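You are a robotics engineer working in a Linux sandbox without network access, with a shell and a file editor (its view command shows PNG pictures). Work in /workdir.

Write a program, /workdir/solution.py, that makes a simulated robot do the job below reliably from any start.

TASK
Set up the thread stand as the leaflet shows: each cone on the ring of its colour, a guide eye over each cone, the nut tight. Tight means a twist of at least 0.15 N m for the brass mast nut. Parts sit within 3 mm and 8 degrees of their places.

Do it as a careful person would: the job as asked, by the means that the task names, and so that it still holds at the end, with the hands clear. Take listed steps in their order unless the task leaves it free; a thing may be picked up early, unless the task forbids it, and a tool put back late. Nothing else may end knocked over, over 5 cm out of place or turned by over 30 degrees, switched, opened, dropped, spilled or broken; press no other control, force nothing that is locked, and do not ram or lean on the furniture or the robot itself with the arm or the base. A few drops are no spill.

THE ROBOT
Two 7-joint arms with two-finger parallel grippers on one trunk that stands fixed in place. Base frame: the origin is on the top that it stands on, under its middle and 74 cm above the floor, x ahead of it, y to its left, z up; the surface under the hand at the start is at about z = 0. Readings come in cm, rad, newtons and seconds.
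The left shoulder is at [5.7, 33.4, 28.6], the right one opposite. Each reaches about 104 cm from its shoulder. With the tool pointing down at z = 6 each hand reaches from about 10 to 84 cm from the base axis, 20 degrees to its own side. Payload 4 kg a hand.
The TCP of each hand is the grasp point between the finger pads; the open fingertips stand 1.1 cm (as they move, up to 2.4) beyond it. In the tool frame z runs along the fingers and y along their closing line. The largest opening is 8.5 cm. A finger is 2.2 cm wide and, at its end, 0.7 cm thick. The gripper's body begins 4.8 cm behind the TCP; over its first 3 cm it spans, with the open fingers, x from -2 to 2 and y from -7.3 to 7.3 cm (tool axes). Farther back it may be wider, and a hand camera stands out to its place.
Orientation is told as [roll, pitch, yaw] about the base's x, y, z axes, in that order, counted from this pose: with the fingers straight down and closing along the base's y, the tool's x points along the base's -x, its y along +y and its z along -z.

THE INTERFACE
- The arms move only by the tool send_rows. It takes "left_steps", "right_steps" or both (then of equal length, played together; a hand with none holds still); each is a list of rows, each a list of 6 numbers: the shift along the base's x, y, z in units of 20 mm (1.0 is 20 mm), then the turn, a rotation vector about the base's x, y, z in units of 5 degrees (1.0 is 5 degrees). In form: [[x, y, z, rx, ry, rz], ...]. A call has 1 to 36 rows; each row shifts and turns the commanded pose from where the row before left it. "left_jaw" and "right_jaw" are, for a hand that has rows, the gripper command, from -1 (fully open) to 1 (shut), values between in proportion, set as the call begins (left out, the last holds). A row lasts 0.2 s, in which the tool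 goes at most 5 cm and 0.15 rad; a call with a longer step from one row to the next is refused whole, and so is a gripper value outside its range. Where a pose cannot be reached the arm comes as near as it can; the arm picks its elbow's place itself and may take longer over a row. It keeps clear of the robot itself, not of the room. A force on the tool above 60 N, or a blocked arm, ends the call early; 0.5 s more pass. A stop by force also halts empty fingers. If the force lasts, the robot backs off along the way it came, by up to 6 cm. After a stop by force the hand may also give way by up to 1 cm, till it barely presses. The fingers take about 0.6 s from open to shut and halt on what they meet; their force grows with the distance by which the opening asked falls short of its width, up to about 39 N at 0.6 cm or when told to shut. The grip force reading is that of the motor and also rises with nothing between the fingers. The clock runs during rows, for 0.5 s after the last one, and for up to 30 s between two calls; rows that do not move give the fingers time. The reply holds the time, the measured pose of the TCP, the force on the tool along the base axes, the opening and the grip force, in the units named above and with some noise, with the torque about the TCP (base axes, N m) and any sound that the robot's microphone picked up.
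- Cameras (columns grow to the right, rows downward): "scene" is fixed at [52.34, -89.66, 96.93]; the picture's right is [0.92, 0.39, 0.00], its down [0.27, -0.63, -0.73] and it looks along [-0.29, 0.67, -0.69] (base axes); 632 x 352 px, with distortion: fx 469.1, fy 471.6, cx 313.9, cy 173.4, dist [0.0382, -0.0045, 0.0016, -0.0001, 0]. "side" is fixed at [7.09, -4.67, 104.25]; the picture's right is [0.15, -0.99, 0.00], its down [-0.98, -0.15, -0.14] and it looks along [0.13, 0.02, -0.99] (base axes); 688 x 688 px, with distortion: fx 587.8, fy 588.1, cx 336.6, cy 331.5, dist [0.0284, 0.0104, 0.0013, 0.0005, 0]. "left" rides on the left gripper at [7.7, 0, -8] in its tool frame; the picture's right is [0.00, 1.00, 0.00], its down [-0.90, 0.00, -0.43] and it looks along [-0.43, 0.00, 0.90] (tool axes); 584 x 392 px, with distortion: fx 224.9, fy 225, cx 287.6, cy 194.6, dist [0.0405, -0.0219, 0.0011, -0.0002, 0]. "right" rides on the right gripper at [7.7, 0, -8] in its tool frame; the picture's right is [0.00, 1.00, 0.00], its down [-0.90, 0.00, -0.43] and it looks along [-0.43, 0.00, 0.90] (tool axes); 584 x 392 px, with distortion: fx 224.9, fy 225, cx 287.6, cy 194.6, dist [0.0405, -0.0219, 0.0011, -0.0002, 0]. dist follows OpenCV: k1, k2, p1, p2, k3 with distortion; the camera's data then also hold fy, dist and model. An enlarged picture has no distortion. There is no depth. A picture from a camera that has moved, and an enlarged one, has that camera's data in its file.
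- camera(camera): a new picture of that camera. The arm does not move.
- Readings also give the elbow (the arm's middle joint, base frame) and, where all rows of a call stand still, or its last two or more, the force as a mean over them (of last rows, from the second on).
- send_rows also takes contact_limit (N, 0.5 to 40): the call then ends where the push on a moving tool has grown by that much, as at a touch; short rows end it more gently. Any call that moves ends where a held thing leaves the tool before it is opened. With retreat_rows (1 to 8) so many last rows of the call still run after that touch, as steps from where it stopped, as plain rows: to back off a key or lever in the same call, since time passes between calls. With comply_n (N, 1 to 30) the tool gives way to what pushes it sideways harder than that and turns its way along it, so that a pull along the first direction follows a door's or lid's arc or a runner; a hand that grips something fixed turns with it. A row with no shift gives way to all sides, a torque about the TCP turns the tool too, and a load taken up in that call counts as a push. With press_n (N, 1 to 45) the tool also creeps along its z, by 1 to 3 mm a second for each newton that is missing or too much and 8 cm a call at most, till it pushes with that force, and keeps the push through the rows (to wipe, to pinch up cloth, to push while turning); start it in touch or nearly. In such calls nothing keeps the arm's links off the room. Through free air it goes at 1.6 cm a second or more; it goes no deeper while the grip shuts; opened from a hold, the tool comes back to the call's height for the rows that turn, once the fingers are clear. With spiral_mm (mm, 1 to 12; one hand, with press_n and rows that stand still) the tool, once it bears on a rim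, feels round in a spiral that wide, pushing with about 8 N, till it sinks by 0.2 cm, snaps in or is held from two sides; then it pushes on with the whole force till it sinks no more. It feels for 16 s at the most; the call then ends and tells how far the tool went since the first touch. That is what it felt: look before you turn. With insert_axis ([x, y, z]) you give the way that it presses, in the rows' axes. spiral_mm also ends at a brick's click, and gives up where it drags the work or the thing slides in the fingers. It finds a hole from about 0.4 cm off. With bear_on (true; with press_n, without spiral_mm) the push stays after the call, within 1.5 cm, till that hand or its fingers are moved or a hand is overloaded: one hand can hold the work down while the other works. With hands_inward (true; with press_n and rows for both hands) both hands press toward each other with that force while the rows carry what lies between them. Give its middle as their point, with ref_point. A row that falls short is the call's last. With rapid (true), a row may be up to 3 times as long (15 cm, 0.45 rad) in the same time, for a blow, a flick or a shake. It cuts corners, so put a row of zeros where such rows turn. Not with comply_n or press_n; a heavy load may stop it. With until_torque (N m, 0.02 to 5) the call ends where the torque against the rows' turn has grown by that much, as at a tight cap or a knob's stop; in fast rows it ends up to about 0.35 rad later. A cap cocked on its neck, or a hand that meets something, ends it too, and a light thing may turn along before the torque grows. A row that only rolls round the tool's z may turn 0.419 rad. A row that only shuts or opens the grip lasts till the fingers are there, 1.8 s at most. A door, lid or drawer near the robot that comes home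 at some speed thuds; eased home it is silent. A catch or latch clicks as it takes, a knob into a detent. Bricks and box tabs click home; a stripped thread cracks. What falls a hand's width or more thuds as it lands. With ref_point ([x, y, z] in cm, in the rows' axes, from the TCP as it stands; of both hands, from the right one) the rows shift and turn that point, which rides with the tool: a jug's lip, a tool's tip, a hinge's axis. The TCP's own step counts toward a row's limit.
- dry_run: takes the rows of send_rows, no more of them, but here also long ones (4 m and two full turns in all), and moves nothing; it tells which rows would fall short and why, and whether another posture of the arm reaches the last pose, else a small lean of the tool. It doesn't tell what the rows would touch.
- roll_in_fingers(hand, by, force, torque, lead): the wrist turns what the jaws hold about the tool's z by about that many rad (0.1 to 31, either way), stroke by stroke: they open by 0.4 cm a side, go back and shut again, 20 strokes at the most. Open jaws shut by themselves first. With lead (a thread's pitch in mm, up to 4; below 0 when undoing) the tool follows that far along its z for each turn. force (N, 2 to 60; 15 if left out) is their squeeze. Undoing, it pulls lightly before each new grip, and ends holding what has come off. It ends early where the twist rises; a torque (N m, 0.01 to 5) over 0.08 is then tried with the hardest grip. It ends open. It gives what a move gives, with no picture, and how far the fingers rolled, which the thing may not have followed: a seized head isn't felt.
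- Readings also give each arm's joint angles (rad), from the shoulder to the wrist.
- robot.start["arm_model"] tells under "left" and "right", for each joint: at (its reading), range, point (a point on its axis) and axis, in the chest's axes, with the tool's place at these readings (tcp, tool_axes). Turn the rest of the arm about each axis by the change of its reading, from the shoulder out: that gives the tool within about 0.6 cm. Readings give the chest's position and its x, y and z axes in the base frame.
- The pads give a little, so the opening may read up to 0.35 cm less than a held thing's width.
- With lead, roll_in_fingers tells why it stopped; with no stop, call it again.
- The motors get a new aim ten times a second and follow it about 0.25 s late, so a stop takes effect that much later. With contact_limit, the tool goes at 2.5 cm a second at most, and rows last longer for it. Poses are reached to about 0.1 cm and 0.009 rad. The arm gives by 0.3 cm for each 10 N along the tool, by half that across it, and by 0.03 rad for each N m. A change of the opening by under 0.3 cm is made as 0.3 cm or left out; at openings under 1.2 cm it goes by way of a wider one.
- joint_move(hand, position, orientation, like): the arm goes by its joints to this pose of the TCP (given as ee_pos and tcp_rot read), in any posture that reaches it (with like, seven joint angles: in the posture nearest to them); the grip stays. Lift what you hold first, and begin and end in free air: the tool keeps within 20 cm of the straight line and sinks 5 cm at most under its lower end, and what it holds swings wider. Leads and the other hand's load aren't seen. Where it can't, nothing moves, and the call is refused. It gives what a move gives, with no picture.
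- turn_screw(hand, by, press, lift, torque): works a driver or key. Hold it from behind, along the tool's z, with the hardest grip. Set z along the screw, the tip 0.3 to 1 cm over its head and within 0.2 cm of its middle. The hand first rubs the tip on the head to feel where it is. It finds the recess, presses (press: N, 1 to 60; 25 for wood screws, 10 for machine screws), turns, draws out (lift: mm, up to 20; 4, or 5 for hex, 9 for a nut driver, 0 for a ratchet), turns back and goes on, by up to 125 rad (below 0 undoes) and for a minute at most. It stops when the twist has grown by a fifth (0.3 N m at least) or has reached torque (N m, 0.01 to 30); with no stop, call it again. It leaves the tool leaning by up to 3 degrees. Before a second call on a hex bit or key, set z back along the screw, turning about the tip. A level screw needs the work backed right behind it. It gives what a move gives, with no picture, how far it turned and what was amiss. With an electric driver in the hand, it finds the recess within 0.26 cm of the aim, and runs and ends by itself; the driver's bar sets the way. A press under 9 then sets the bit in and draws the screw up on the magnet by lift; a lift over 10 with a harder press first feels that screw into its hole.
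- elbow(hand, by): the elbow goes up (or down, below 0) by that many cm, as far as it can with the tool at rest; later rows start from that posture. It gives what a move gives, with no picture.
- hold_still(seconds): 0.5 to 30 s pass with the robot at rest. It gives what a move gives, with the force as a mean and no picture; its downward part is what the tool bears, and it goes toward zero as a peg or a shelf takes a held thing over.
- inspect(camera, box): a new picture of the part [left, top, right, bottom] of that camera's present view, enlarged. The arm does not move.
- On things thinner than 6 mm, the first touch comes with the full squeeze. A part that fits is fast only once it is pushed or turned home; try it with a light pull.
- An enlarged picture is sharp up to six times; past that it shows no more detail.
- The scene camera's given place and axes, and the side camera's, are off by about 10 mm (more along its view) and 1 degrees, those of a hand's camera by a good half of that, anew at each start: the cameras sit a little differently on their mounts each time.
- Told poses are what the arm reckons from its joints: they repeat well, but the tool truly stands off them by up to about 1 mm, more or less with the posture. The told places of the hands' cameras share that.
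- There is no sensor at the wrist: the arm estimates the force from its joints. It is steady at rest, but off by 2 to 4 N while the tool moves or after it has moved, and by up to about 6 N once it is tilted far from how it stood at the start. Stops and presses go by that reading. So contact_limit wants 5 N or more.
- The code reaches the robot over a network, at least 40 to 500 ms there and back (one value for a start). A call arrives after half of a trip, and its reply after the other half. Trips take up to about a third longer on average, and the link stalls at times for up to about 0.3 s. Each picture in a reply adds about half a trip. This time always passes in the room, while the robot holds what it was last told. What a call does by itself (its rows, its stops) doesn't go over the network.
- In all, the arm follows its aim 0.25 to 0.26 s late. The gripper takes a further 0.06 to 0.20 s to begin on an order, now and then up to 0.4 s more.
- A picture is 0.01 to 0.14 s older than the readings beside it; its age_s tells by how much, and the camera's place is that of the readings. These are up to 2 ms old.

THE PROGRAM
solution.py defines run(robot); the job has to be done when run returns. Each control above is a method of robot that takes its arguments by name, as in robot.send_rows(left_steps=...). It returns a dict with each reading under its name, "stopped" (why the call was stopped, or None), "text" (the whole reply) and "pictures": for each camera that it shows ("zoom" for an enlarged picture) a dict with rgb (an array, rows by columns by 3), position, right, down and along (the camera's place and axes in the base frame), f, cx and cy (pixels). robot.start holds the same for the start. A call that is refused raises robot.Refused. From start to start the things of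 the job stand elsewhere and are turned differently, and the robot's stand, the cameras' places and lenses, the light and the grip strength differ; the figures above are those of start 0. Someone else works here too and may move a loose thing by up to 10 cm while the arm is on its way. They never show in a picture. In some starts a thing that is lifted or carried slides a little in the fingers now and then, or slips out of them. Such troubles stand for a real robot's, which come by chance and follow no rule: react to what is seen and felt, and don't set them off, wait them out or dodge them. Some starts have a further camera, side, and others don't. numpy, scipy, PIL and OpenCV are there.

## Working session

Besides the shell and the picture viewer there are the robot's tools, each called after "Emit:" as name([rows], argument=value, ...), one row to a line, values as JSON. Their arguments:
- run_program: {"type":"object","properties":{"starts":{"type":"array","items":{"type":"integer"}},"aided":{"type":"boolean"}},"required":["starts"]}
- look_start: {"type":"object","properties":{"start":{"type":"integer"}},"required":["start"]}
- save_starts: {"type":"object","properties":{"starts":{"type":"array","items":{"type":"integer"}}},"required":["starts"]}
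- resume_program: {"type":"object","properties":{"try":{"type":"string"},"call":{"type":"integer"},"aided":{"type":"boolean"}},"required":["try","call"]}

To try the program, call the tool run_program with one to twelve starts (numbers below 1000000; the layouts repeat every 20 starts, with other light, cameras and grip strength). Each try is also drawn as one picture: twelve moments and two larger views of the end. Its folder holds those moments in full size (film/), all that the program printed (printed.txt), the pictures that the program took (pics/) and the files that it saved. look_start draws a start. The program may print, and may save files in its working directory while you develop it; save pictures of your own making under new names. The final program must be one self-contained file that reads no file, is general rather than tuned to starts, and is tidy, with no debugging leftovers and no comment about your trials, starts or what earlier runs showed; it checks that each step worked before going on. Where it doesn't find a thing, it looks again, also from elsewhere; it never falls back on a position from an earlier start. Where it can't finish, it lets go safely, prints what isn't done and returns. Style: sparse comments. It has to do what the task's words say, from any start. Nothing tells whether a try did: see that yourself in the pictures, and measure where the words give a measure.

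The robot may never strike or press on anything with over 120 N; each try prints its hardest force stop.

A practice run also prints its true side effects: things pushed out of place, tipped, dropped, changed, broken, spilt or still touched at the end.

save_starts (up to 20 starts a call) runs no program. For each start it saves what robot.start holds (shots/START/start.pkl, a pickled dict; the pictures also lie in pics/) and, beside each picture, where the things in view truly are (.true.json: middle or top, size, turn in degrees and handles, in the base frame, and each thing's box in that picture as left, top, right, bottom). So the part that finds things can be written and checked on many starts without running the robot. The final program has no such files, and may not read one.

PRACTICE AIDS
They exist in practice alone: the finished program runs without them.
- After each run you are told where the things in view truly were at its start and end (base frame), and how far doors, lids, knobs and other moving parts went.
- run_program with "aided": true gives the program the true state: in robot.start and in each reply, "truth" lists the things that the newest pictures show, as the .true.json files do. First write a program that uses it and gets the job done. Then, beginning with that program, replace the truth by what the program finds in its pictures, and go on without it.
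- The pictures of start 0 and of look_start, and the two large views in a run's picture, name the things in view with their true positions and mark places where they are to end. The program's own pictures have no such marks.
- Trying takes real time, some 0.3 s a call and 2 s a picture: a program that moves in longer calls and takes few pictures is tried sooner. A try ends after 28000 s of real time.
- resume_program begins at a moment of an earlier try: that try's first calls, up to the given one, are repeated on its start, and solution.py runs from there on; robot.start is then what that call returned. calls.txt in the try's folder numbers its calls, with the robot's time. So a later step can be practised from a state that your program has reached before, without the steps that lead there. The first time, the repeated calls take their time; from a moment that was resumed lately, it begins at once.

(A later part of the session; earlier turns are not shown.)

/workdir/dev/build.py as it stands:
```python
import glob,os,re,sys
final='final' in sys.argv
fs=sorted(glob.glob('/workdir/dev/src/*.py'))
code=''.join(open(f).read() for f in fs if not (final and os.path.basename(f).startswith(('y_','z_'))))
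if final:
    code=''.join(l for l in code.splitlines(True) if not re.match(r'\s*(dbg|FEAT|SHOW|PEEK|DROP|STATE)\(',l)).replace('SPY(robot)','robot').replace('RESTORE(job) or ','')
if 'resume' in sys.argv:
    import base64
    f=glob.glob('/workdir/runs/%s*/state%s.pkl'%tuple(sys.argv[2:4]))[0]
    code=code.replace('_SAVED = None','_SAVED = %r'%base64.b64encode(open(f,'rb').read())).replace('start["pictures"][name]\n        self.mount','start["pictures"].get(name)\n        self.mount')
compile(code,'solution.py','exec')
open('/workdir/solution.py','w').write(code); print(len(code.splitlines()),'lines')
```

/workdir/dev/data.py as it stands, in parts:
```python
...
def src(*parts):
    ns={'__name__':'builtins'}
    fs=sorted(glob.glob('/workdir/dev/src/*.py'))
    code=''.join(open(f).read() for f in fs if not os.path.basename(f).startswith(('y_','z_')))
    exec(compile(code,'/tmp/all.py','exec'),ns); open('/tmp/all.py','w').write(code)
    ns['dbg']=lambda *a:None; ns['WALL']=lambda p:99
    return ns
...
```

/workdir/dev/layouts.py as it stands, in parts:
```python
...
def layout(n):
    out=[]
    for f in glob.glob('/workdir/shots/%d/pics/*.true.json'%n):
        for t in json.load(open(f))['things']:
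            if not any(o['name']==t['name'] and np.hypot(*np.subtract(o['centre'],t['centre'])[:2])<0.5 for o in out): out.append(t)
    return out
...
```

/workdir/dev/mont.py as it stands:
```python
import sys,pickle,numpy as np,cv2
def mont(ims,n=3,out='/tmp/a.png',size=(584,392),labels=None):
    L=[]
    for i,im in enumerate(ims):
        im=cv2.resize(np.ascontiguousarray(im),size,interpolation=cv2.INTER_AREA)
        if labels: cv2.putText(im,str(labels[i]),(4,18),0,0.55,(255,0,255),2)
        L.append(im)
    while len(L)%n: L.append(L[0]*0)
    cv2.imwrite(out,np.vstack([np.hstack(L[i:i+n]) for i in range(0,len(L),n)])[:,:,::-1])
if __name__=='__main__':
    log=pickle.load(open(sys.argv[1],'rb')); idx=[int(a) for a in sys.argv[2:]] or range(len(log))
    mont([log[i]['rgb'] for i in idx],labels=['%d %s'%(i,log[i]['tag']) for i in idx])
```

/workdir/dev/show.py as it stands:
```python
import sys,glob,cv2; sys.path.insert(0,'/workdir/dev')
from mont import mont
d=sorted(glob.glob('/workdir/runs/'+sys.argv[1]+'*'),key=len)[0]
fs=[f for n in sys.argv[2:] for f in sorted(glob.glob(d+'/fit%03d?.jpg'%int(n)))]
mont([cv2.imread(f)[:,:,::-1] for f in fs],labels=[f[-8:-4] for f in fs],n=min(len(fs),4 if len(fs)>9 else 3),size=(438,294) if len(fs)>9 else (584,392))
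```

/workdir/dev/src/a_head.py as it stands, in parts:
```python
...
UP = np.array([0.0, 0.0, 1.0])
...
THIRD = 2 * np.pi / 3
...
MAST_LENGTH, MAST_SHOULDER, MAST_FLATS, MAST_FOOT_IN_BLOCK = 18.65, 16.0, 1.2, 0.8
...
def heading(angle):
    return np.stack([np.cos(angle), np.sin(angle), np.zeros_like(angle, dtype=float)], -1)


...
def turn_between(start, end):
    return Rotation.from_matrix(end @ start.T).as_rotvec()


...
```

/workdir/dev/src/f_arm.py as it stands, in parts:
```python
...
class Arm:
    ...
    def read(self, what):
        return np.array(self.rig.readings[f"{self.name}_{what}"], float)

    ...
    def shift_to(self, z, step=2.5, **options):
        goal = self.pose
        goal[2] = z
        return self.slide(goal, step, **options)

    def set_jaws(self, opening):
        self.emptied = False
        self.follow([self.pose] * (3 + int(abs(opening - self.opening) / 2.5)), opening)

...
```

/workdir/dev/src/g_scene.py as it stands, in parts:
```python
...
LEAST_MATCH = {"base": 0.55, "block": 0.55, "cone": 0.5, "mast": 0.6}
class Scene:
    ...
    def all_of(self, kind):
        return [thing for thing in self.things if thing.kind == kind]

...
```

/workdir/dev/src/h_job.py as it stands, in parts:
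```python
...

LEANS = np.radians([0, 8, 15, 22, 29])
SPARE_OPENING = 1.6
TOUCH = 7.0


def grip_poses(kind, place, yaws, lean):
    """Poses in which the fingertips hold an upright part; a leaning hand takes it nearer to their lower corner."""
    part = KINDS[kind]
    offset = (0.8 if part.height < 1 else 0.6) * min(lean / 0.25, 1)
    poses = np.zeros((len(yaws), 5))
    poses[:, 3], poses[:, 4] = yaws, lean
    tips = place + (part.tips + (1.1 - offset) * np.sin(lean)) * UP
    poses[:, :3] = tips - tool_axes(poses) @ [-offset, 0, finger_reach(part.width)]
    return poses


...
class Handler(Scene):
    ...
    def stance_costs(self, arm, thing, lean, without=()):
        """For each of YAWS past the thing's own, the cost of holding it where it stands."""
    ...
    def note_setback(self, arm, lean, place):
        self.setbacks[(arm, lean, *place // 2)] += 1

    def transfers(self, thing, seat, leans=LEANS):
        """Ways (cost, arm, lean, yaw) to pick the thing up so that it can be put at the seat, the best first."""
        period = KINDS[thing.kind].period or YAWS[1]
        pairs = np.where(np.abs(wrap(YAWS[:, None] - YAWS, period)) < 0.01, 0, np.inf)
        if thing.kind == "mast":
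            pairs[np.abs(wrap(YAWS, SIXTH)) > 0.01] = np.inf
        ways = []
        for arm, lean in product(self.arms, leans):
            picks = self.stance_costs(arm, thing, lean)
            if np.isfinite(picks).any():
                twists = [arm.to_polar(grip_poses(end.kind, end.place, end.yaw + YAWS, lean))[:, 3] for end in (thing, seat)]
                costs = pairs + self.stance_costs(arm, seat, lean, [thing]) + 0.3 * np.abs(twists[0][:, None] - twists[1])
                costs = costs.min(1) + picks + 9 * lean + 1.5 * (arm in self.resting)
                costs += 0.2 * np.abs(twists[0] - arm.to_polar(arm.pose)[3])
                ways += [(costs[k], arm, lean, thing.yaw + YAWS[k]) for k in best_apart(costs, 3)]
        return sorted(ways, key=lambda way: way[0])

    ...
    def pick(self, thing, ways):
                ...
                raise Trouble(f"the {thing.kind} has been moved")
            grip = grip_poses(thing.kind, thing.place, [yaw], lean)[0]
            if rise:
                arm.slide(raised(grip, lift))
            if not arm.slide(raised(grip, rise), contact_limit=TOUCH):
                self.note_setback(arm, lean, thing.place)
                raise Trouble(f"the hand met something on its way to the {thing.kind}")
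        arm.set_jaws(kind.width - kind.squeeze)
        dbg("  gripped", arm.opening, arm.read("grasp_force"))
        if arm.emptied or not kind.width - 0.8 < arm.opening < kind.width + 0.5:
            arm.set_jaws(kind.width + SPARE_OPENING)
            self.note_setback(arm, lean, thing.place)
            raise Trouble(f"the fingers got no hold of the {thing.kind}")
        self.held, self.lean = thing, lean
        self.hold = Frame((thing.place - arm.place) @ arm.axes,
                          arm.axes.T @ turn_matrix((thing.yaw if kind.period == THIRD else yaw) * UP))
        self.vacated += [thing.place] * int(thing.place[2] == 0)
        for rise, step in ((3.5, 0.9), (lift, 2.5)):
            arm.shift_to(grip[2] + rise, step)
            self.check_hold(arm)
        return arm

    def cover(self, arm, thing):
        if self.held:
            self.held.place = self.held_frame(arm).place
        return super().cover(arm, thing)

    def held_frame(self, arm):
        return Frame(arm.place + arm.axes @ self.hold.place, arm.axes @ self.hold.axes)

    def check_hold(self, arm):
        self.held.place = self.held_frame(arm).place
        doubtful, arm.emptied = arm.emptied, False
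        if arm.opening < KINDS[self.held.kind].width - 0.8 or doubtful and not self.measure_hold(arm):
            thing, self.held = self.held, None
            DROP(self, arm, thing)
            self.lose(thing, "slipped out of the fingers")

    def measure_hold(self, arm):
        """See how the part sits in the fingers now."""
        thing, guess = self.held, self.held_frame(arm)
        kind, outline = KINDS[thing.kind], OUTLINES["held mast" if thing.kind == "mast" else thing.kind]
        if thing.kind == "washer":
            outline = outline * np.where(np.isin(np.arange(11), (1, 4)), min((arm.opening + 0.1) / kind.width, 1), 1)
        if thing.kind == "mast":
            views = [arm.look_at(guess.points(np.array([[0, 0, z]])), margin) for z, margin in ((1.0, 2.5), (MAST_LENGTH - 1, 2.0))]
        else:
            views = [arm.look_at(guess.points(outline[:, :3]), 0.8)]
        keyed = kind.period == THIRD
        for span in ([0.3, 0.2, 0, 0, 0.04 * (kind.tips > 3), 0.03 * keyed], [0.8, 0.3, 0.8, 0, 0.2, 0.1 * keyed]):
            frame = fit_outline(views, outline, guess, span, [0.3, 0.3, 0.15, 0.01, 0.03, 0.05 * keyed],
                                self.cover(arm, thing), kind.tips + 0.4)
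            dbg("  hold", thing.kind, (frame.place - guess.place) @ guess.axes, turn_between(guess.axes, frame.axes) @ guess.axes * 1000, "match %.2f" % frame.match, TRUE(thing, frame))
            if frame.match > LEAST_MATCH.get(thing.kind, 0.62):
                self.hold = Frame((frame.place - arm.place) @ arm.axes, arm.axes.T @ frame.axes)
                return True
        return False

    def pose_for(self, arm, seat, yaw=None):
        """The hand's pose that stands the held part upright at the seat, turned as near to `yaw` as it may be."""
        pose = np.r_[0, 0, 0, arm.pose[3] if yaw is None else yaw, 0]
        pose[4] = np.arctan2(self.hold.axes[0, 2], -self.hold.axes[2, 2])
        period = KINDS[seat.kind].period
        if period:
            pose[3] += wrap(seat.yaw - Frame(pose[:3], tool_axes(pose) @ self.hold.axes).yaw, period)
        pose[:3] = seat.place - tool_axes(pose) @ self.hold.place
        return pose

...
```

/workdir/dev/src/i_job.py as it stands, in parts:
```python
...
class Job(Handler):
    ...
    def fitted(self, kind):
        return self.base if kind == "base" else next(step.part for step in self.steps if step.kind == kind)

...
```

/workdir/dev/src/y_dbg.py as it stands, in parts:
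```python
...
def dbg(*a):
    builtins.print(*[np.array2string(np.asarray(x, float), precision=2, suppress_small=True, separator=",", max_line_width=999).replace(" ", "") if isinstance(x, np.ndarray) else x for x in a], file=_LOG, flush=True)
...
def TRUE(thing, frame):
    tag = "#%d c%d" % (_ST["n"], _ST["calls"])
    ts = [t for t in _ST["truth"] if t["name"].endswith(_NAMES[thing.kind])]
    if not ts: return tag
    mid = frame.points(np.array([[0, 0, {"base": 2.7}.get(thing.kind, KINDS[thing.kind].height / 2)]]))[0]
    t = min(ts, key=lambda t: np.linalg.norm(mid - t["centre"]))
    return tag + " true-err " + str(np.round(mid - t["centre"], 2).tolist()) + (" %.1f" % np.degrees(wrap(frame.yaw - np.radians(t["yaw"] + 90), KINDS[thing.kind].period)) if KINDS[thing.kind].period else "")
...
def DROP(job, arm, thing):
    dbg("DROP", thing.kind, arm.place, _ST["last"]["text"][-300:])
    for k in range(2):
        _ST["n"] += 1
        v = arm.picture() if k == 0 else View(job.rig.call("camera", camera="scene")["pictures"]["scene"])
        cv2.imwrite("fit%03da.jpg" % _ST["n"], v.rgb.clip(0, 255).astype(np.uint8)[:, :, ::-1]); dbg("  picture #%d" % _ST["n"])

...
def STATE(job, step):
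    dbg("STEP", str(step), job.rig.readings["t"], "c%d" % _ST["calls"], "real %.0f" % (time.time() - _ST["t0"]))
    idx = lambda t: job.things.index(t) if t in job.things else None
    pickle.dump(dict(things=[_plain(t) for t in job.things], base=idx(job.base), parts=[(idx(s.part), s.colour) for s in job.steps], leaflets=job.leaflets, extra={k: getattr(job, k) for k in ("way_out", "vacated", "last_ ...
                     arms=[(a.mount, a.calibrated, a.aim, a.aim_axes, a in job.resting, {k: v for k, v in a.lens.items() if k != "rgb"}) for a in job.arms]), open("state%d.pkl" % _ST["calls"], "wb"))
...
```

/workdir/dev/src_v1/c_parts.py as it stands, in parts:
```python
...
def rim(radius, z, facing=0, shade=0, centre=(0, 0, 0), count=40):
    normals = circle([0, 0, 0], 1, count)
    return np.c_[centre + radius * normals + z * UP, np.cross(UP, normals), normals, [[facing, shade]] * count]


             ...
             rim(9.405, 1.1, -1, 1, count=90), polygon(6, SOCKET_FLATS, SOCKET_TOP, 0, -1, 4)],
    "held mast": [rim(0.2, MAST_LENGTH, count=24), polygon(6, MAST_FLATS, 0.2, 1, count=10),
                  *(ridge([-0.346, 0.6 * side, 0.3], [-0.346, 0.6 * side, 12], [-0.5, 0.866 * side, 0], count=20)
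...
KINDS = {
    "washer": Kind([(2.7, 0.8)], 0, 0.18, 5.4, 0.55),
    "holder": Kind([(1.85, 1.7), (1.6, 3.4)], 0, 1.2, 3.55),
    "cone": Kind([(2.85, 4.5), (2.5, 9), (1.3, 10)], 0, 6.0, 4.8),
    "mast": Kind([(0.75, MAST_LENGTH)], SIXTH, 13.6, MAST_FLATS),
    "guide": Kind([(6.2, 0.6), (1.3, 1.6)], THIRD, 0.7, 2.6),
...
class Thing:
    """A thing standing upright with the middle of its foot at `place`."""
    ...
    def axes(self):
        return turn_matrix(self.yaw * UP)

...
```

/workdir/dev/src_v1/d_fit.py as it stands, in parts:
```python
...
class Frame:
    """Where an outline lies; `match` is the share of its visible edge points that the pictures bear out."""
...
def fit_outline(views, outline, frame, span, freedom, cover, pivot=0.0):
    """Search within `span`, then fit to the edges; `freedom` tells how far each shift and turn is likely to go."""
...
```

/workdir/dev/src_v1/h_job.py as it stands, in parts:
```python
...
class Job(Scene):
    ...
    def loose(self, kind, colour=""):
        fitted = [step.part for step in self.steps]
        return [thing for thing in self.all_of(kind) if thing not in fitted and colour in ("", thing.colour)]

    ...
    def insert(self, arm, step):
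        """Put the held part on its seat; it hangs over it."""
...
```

```bash
cd /workdir; python3 dev/show.py 013_start1/ 21 22 23 24 27 28 2>&1 | tail -2; sed -i "s#glob.glob('/workdir/runs/'+sys.argv\[1\]+'\*'))\[0\]#glob.glob('/workdir/runs/'+sys.argv[1]+'*'),key=len)[0]#" dev/show.py;  python3 dev/show.py 013_start1 21 22 23 24 27 28
```

```text
          ~~~~~~^~
ZeroDivisionError: integer modulo by zero
```

View /tmp/a.png

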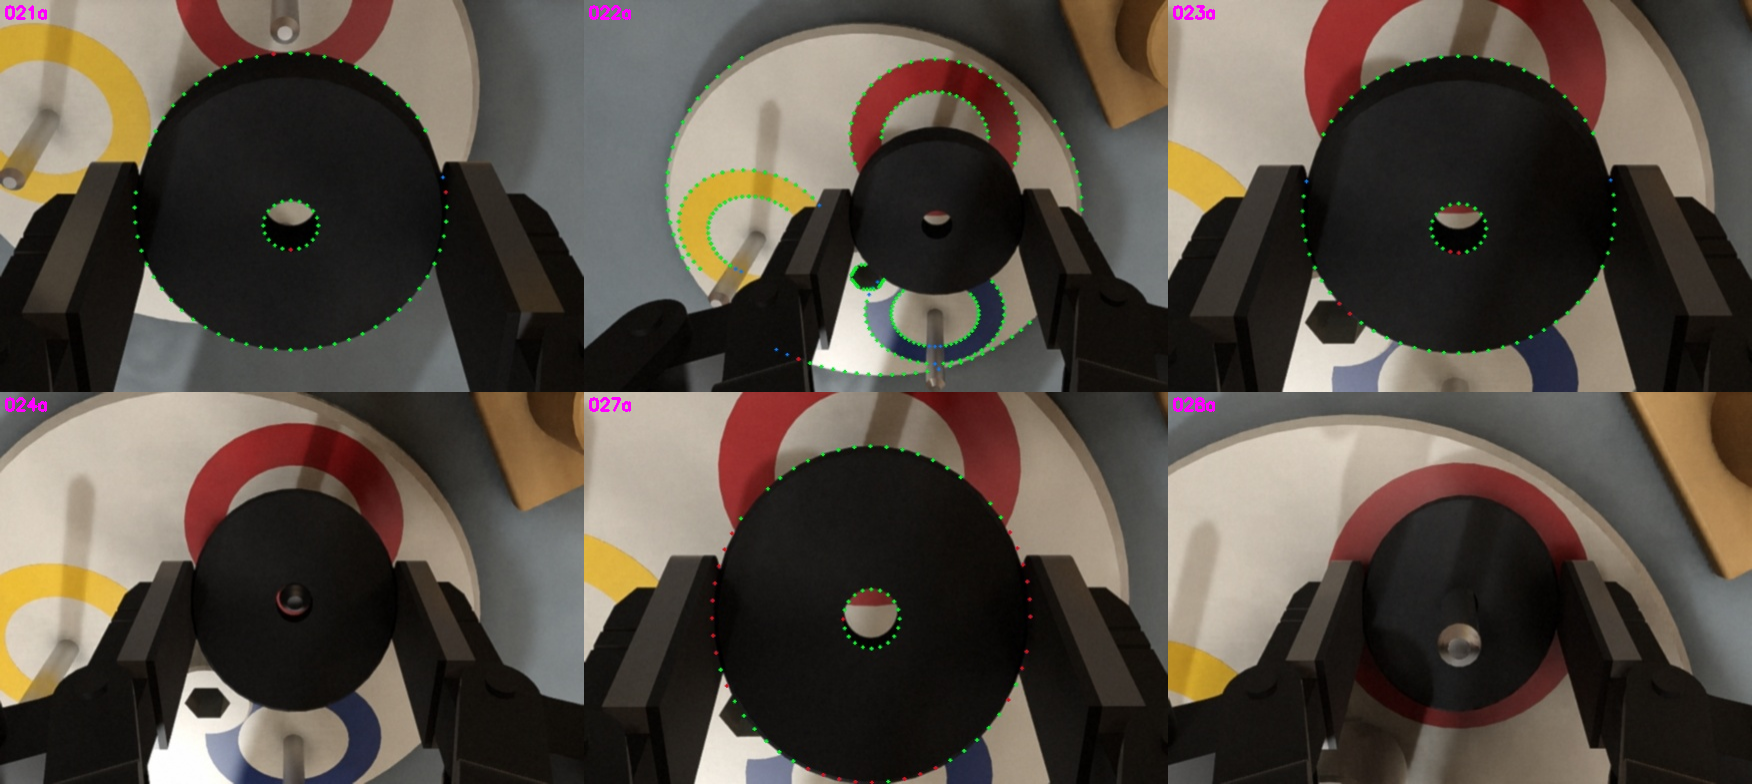

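```bash
cd /workdir; grep "hold mast" runs/013_start8/dbg.txt runs/013_start10/dbg.txt| cut -c1-170; python3 dev/show.py 013_start8 89 91 95
```

```text
runs/013_start8/dbg.txt:  hold mast [0.06,-0.01,-0.02] [-1.67,-27.37,-0.02] match 0.80 #90 c313 true-err [-0.15, -0.22, 0.01] -0.2
runs/013_start8/dbg.txt:  hold mast [0.01,-0.03,0.01] [-3.15,-9.52,-0.01] match 0.75 #92 c318 true-err [-0.25, -0.27, -0.05] -0.2
runs/013_start8/dbg.txt:  hold mast [-0.05,-0.01,-0.06] [0.13,-0.85,0.] match 0.81 #95 c326 true-err [-0.18, -0.23, -0.08] 0.3
runs/013_start10/dbg.txt:  hold mast [-0.05,-0.01,0.01] [-1.15,-0.13,-0.] match 0.92 #98 c352 true-err [0.02, -0.04, 0.05] -0.5
runs/013_start10/dbg.txt:  hold mast [0.01,-0.01,0.1] [0.24,-2.19,-0.] match 0.93 #100 c357 true-err [0.02, -0.02, 0.02] -0.6
```

View /tmp/a.png

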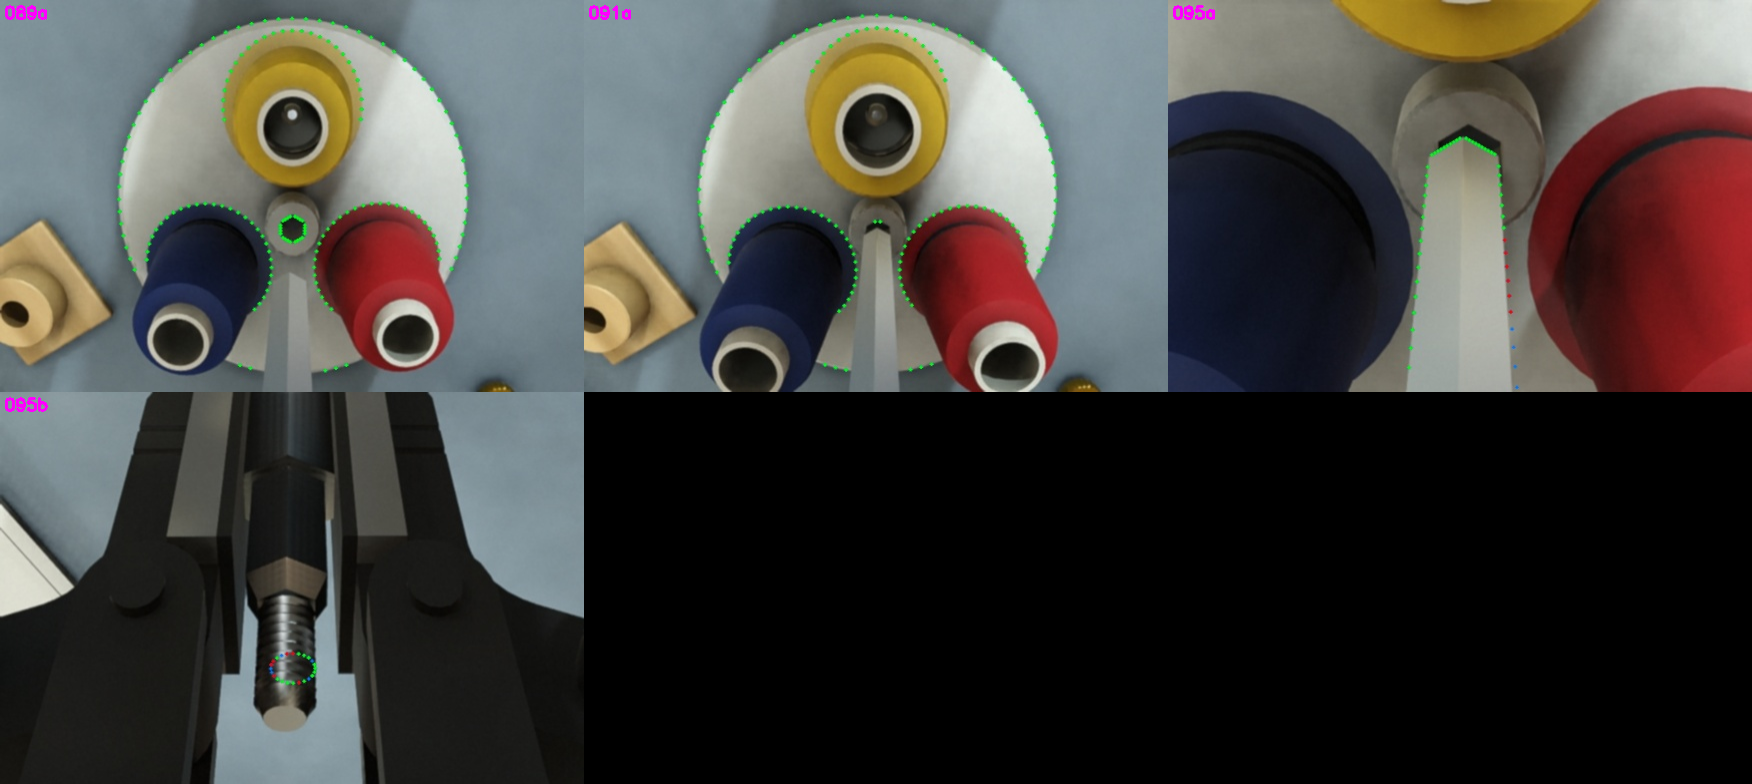

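```bash
cd /workdir; python3 - <<'E'
def sub(f,a,b,n=1):
    p='/workdir/dev/src/'+f; s=open(p).read(); assert a in s,(f,a); open(p,'w').write(s.replace(a,b,n))
sub('h_job.py','LEANS = np.radians([0, 8, 15, 22, 29])','LEANS = np.radians([0, 8, 15, 22, 29, 36, 44, -8, -15, -22, -30])')
sub('h_job.py','''    offset = (0.8 if part.height < 1 else 0.6) * min(lean / 0.25, 1)
''','''    offset = (0.8 if part.height < 1 else 0.6) * np.clip(lean / 0.25, -1, 1)
''')
sub('h_job.py','(1.1 - offset) * np.sin(lean)','(1.1 - abs(offset)) * abs(np.sin(lean))')
sub('h_job.py','+ 9 * lean + 1.5','+ max(9 * lean, -14 * lean) + 1.5')
sub('h_job.py','''        dbg("  gripped", arm.opening, arm.read("grasp_force"))
        if arm.emptied or not kind''','''        if arm.emptied:
            arm.set_jaws(kind.width - kind.squeeze)
        dbg("  gripped", arm.opening, arm.read("grasp_force"))
        if not kind''')
sub('h_job.py','''            arm.shift_to(grip[2] + rise, step)
            self.check_hold(arm)
''','''            arm.shift_to(grip[2] + rise, step)
            self.check_hold(arm, look=thing.kind == "washer" and rise < lift)
''')
sub('h_job.py','''    def check_hold(self, arm):
        self.held.place = self.held_frame(arm).place
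        doubtful, arm.emptied = arm.emptied, False
''','''    def check_hold(self, arm, look=False):
        self.held.place = self.held_frame(arm).place
        doubtful, arm.emptied = look or arm.emptied, False
''')
sub('h_job.py','''            DROP(self, arm, thing)
''','''            DROP(self, arm, thing)
            self.note_setback(arm, self.lean, thing.place * [1, 1, 0])
''')
a=open('/workdir/dev/src/h_job.py').read()
i=a.index('        keyed = kind.period == THIRD\n'); j=a.index('    def pose_for')
a=a[:i]+'''        best, keyed = Frame(guess.place, guess.axes), kind.period == THIRD
        for span, freedom in (AS_TAKEN.get(thing.kind, AS_TAKEN[""]), *SLID):
            frame = fit_outline(views, outline, guess, [*span, 0.4 * span[2] * keyed + 0.03 * keyed], [*freedom, 0.05 * keyed],
                                self.cover(arm, thing), kind.tips + 0.4)
            dbg("  hold", thing.kind, (frame.place - guess.place) @ guess.axes, turn_between(guess.axes, frame.axes) @ guess.axes * 1000, "match %.2f" % frame.match, TRUE(thing, frame))
            if frame.match > best.match + 0.08:
                best = frame
            if best.match > 0.88:
                break
        if best.match > LEAST_MATCH.get(thing.kind, 0.62):
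            self.hold = Frame((best.place - arm.place) @ arm.axes, arm.axes.T @ best.axes)
            return True
        return False

'''+a[j:]
a=a.replace('''TOUCH = 7.0
''','''TOUCH = 7.0

# Search spans and freedoms (three shifts, two tilts) for a held part that sits as it was taken, or has slid.
AS_TAKEN = {"": ([0.3, 0.2, 0, 0, 0], [0.3, 0.3, 0.15, 0.01, 0.03]),
            "washer": ([0.3, 0.2, 0, 0, 0], [0.3, 0.3, 0.008, 0.004, 0.004]),
            "mast": ([0.1, 0.1, 0, 0, 0.012], [0.04, 0.1, 0.02, 0.01, 0.02])}
SLID = [([0.8, 0.3, 0.8, 0, 0.2], [0.3, 0.3, 0.15, 0.01, 0.03])]
''')
a=a.replace('[*span, 0.4 * span[2] * keyed + 0.03 * keyed]','[*span, 0.12 * span[0] * keyed]').replace('SLID = [([0.8, 0.3, 0.8, 0, 0.2], [0.3, 0.3, 0.15, 0.01, 0.03])]','SLID = ([0.8, 0.3, 0.8, 0, 0.2], [0.3, 0.3, 0.15, 0.01, 0.03])').replace('*SLID)','SLID)')
open('/workdir/dev/src/h_job.py','w').write(a)
sub('c_parts.py','''"held mast": [rim(0.2, MAST_LENGTH, count=24),''','''"held mast": [rim(0.2, MAST_LENGTH, 1, 1, count=24), rim(0.2, MAST_LENGTH, -1, count=24),''')
E
cat > dev/t_reach.py <<'E'
import sys,pickle,time; sys.path.insert(0,'/workdir/dev')
from data import *; from layouts import layout
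S=src(); S.update(STATE=lambda *a:None); globals().update({k:v for k,v in S.items() if not k.startswith('__')})
NAMES={'felt washer':'washer','cone holder':'holder','thread cone':'cone','thread guide':'guide','brass mast nut':'nut','mast block':'block','stand base':'base','stand mast':'mast'}
class R:
    Refused=Exception
def make(n):
    r=R(); r.start=pickle.load(open('/workdir/shots/%d/start.pkl'%n,'rb')); job=Job(r)
    for t in layout(n):
        k=next((v for a,v in NAMES.items() if t['name'].endswith(a)),None); yaw=np.radians(t['yaw']+90); c=np.array(t['centre'],float)
        if t['name']=='leaflet': job.leaflets=[(*(c-9.65*heading(yaw))[:2],yaw)]
        if k:
            p=c*[1,1,0]+(0.8*UP if k=='mast' else 0)
            if k=='guide': p=p-1.4*heading(yaw)
            job.things.append(Thing(k,p,yaw if KINDS[k].period else 0,t['name'].split()[0] if k=='cone' else ''))
    job.base=job.all_of('base')[0]
    for s,c in zip([s for s in job.steps if s.kind=='cone'],('blue','red','yellow')): s.colour=c
    return job
if __name__=='__main__':
  for n in map(int,sys.argv[1:]) if sys.argv[1:] else range(20):
    job=make(n); out=[]; t0=time.time()
    for step in job.steps:
        host=job.fitted(step.host); seat=Thing(step.kind,host.place+host.axes@step.seat,host.yaw,step.colour)
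        leans=LEANS[:1] if step.kind=='nut' else LEANS
        options=[(t,job.transfers(t,seat,leans)) for t in job.loose(step.kind,step.colour)]
        thing,ways=min(options,key=lambda o:o[1][0][0] if o[1] else np.inf)
        if ways: out.append('%s%s%d/%.0f'%(step.kind[0],ways[0][1].name[0].upper(),round(np.degrees(ways[0][2])),ways[0][0]))
        else:
            c=[(job.stance_costs(a,thing,l).min()+9*abs(l),a.name[0],round(np.degrees(l))) for a in job.arms for l in LEANS]
            out.append('%s:RELAY(%.0f,%s,%d)'%(step.kind,*min(c)))
        thing.place,thing.yaw=seat.place,seat.yaw; step.part=thing
    print(n,' '.join(out),'%.0fs'%(time.time()-t0),flush=True)
E
python3 dev/t_reach.py
```

```text
0 wR0/2 wR8/3 wR-15/6 hL0/2 hL0/2 hL15/4 cL0/1 cL0/1 cL0/1 mR0/1 gL0/2 nR0/1 7s
1 wR0/1 wL0/1 wL-8/3 hL0/1 hL0/2 hL22/5 cL0/1 cR0/1 cR0/1 mL0/1 gR0/2 nR0/1 6s
2 wR0/1 wL0/1 wL-8/3 hL0/1 hR0/1 hL0/1 cL0/1 cL0/1 cR0/1 mR0/1 gR0/2 nR0/1 11s
3 wR0/1 wL-8/3 wR-8/6 hL0/1 hL0/1 hR0/1 cL0/1 cR0/0 cR0/1 mR0/1 gL0/2 nR0/1 9s
4 wR0/1 wR0/1 wR0/3 hL0/3 hR-8/3 hL22/5 cL0/1 cR0/1 cL0/1 mR0/1 gR22/7 nR0/2 6s
5 wL0/1 wL-8/3 wR0/4 hR-8/4 hR-15/6 hL-22/8 cL0/1 cR0/0 cL0/1 mR0/0 gL0/3 nR0/2 6s
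6 wL0/1 wL-8/4 wL22/6 hL0/2 hL-15/7 hR36/7 cL0/0 cL0/2 cL-15/4 mL0/1 gL0/3 nut:RELAY(0,r,0) 8s
7 wL0/1 wL0/1 wL0/1 hL0/2 hL15/4 hR-30/10 cL0/1 cR0/1 cR0/1 mL0/1 gR0/3 nR0/2 8s
8 wR0/1 wR0/2 wR-22/8 hL0/1 hL0/1 hL8/3 cR0/1 cL0/3 cL0/1 mL0/1 gR0/2 nR0/1 9s
9 wL0/2 wL0/1 wL0/1 hL0/1 hL0/1 hL8/3 cL0/1 cL0/1 cR0/1 mL0/1 gR0/2 nR0/4 6s
10 wR0/1 wL0/1 wR0/1 hR0/1 hL0/2 hL-8/4 cR0/1 cL0/1 cR0/1 mL0/1 gR0/2 nL0/1 7s
11 wR0/1 wL0/1 wR-8/5 hL0/1 hR0/2 hL15/4 cR29/6 cR0/1 cL0/1 mR0/1 gL0/3 nL0/1 6s
12 wL0/2 wL0/1 wR-8/6 hL0/1 hL0/3 hL15/4 cR0/1 cR0/1 cL0/1 mL0/1 gR0/2 nR0/2 6s
13 wR0/2 wR0/2 wR-30/11 hR0/1 hL-8/4 hL0/1 cR0/1 cR0/1 cL0/1 mR0/1 gL0/2 nL0/2 8s
14 wL0/1 wL0/1 wR0/3 hR0/1 hL0/1 hL0/2 cL0/1 cR0/1 cR0/1 mL0/1 gR36/10 nR0/4 9s
15 wR0/1 wR0/2 wR-30/10 hR0/1 hL0/2 hL36/8 cL0/1 cR0/1 cL0/1 mL0/1 gL8/4 nR0/2 9s
16 wR0/2 wR-15/7 wR44/9 hL0/1 hL0/2 hR-22/7 cL0/1 cL0/1 cL0/1 mR0/1 gR0/3 nL0/1 9s
17 wL0/1 wR0/1 wR15/4 hR0/2 hL0/2 hL22/6 cL0/1 cR0/0 cL0/1 mR0/1 gL0/2 nL0/1 8s
18 wR0/1 wR0/1 wL-8/3 hL0/1 hL0/1 hL15/4 cL0/1 cR0/1 cR0/1 mR0/1 gR0/2 nL0/7 9s
19 wL0/1 wR0/1 wL0/1 hR0/1 hR0/1 hR0/2 cL0/1 cL0/0 cR0/1 mL0/0 gR-8/5 nut:RELAY(5,r,-30) 10s
```

```bash
cd /workdir; python3 dev/build.py
```

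```text
1634 lines
```

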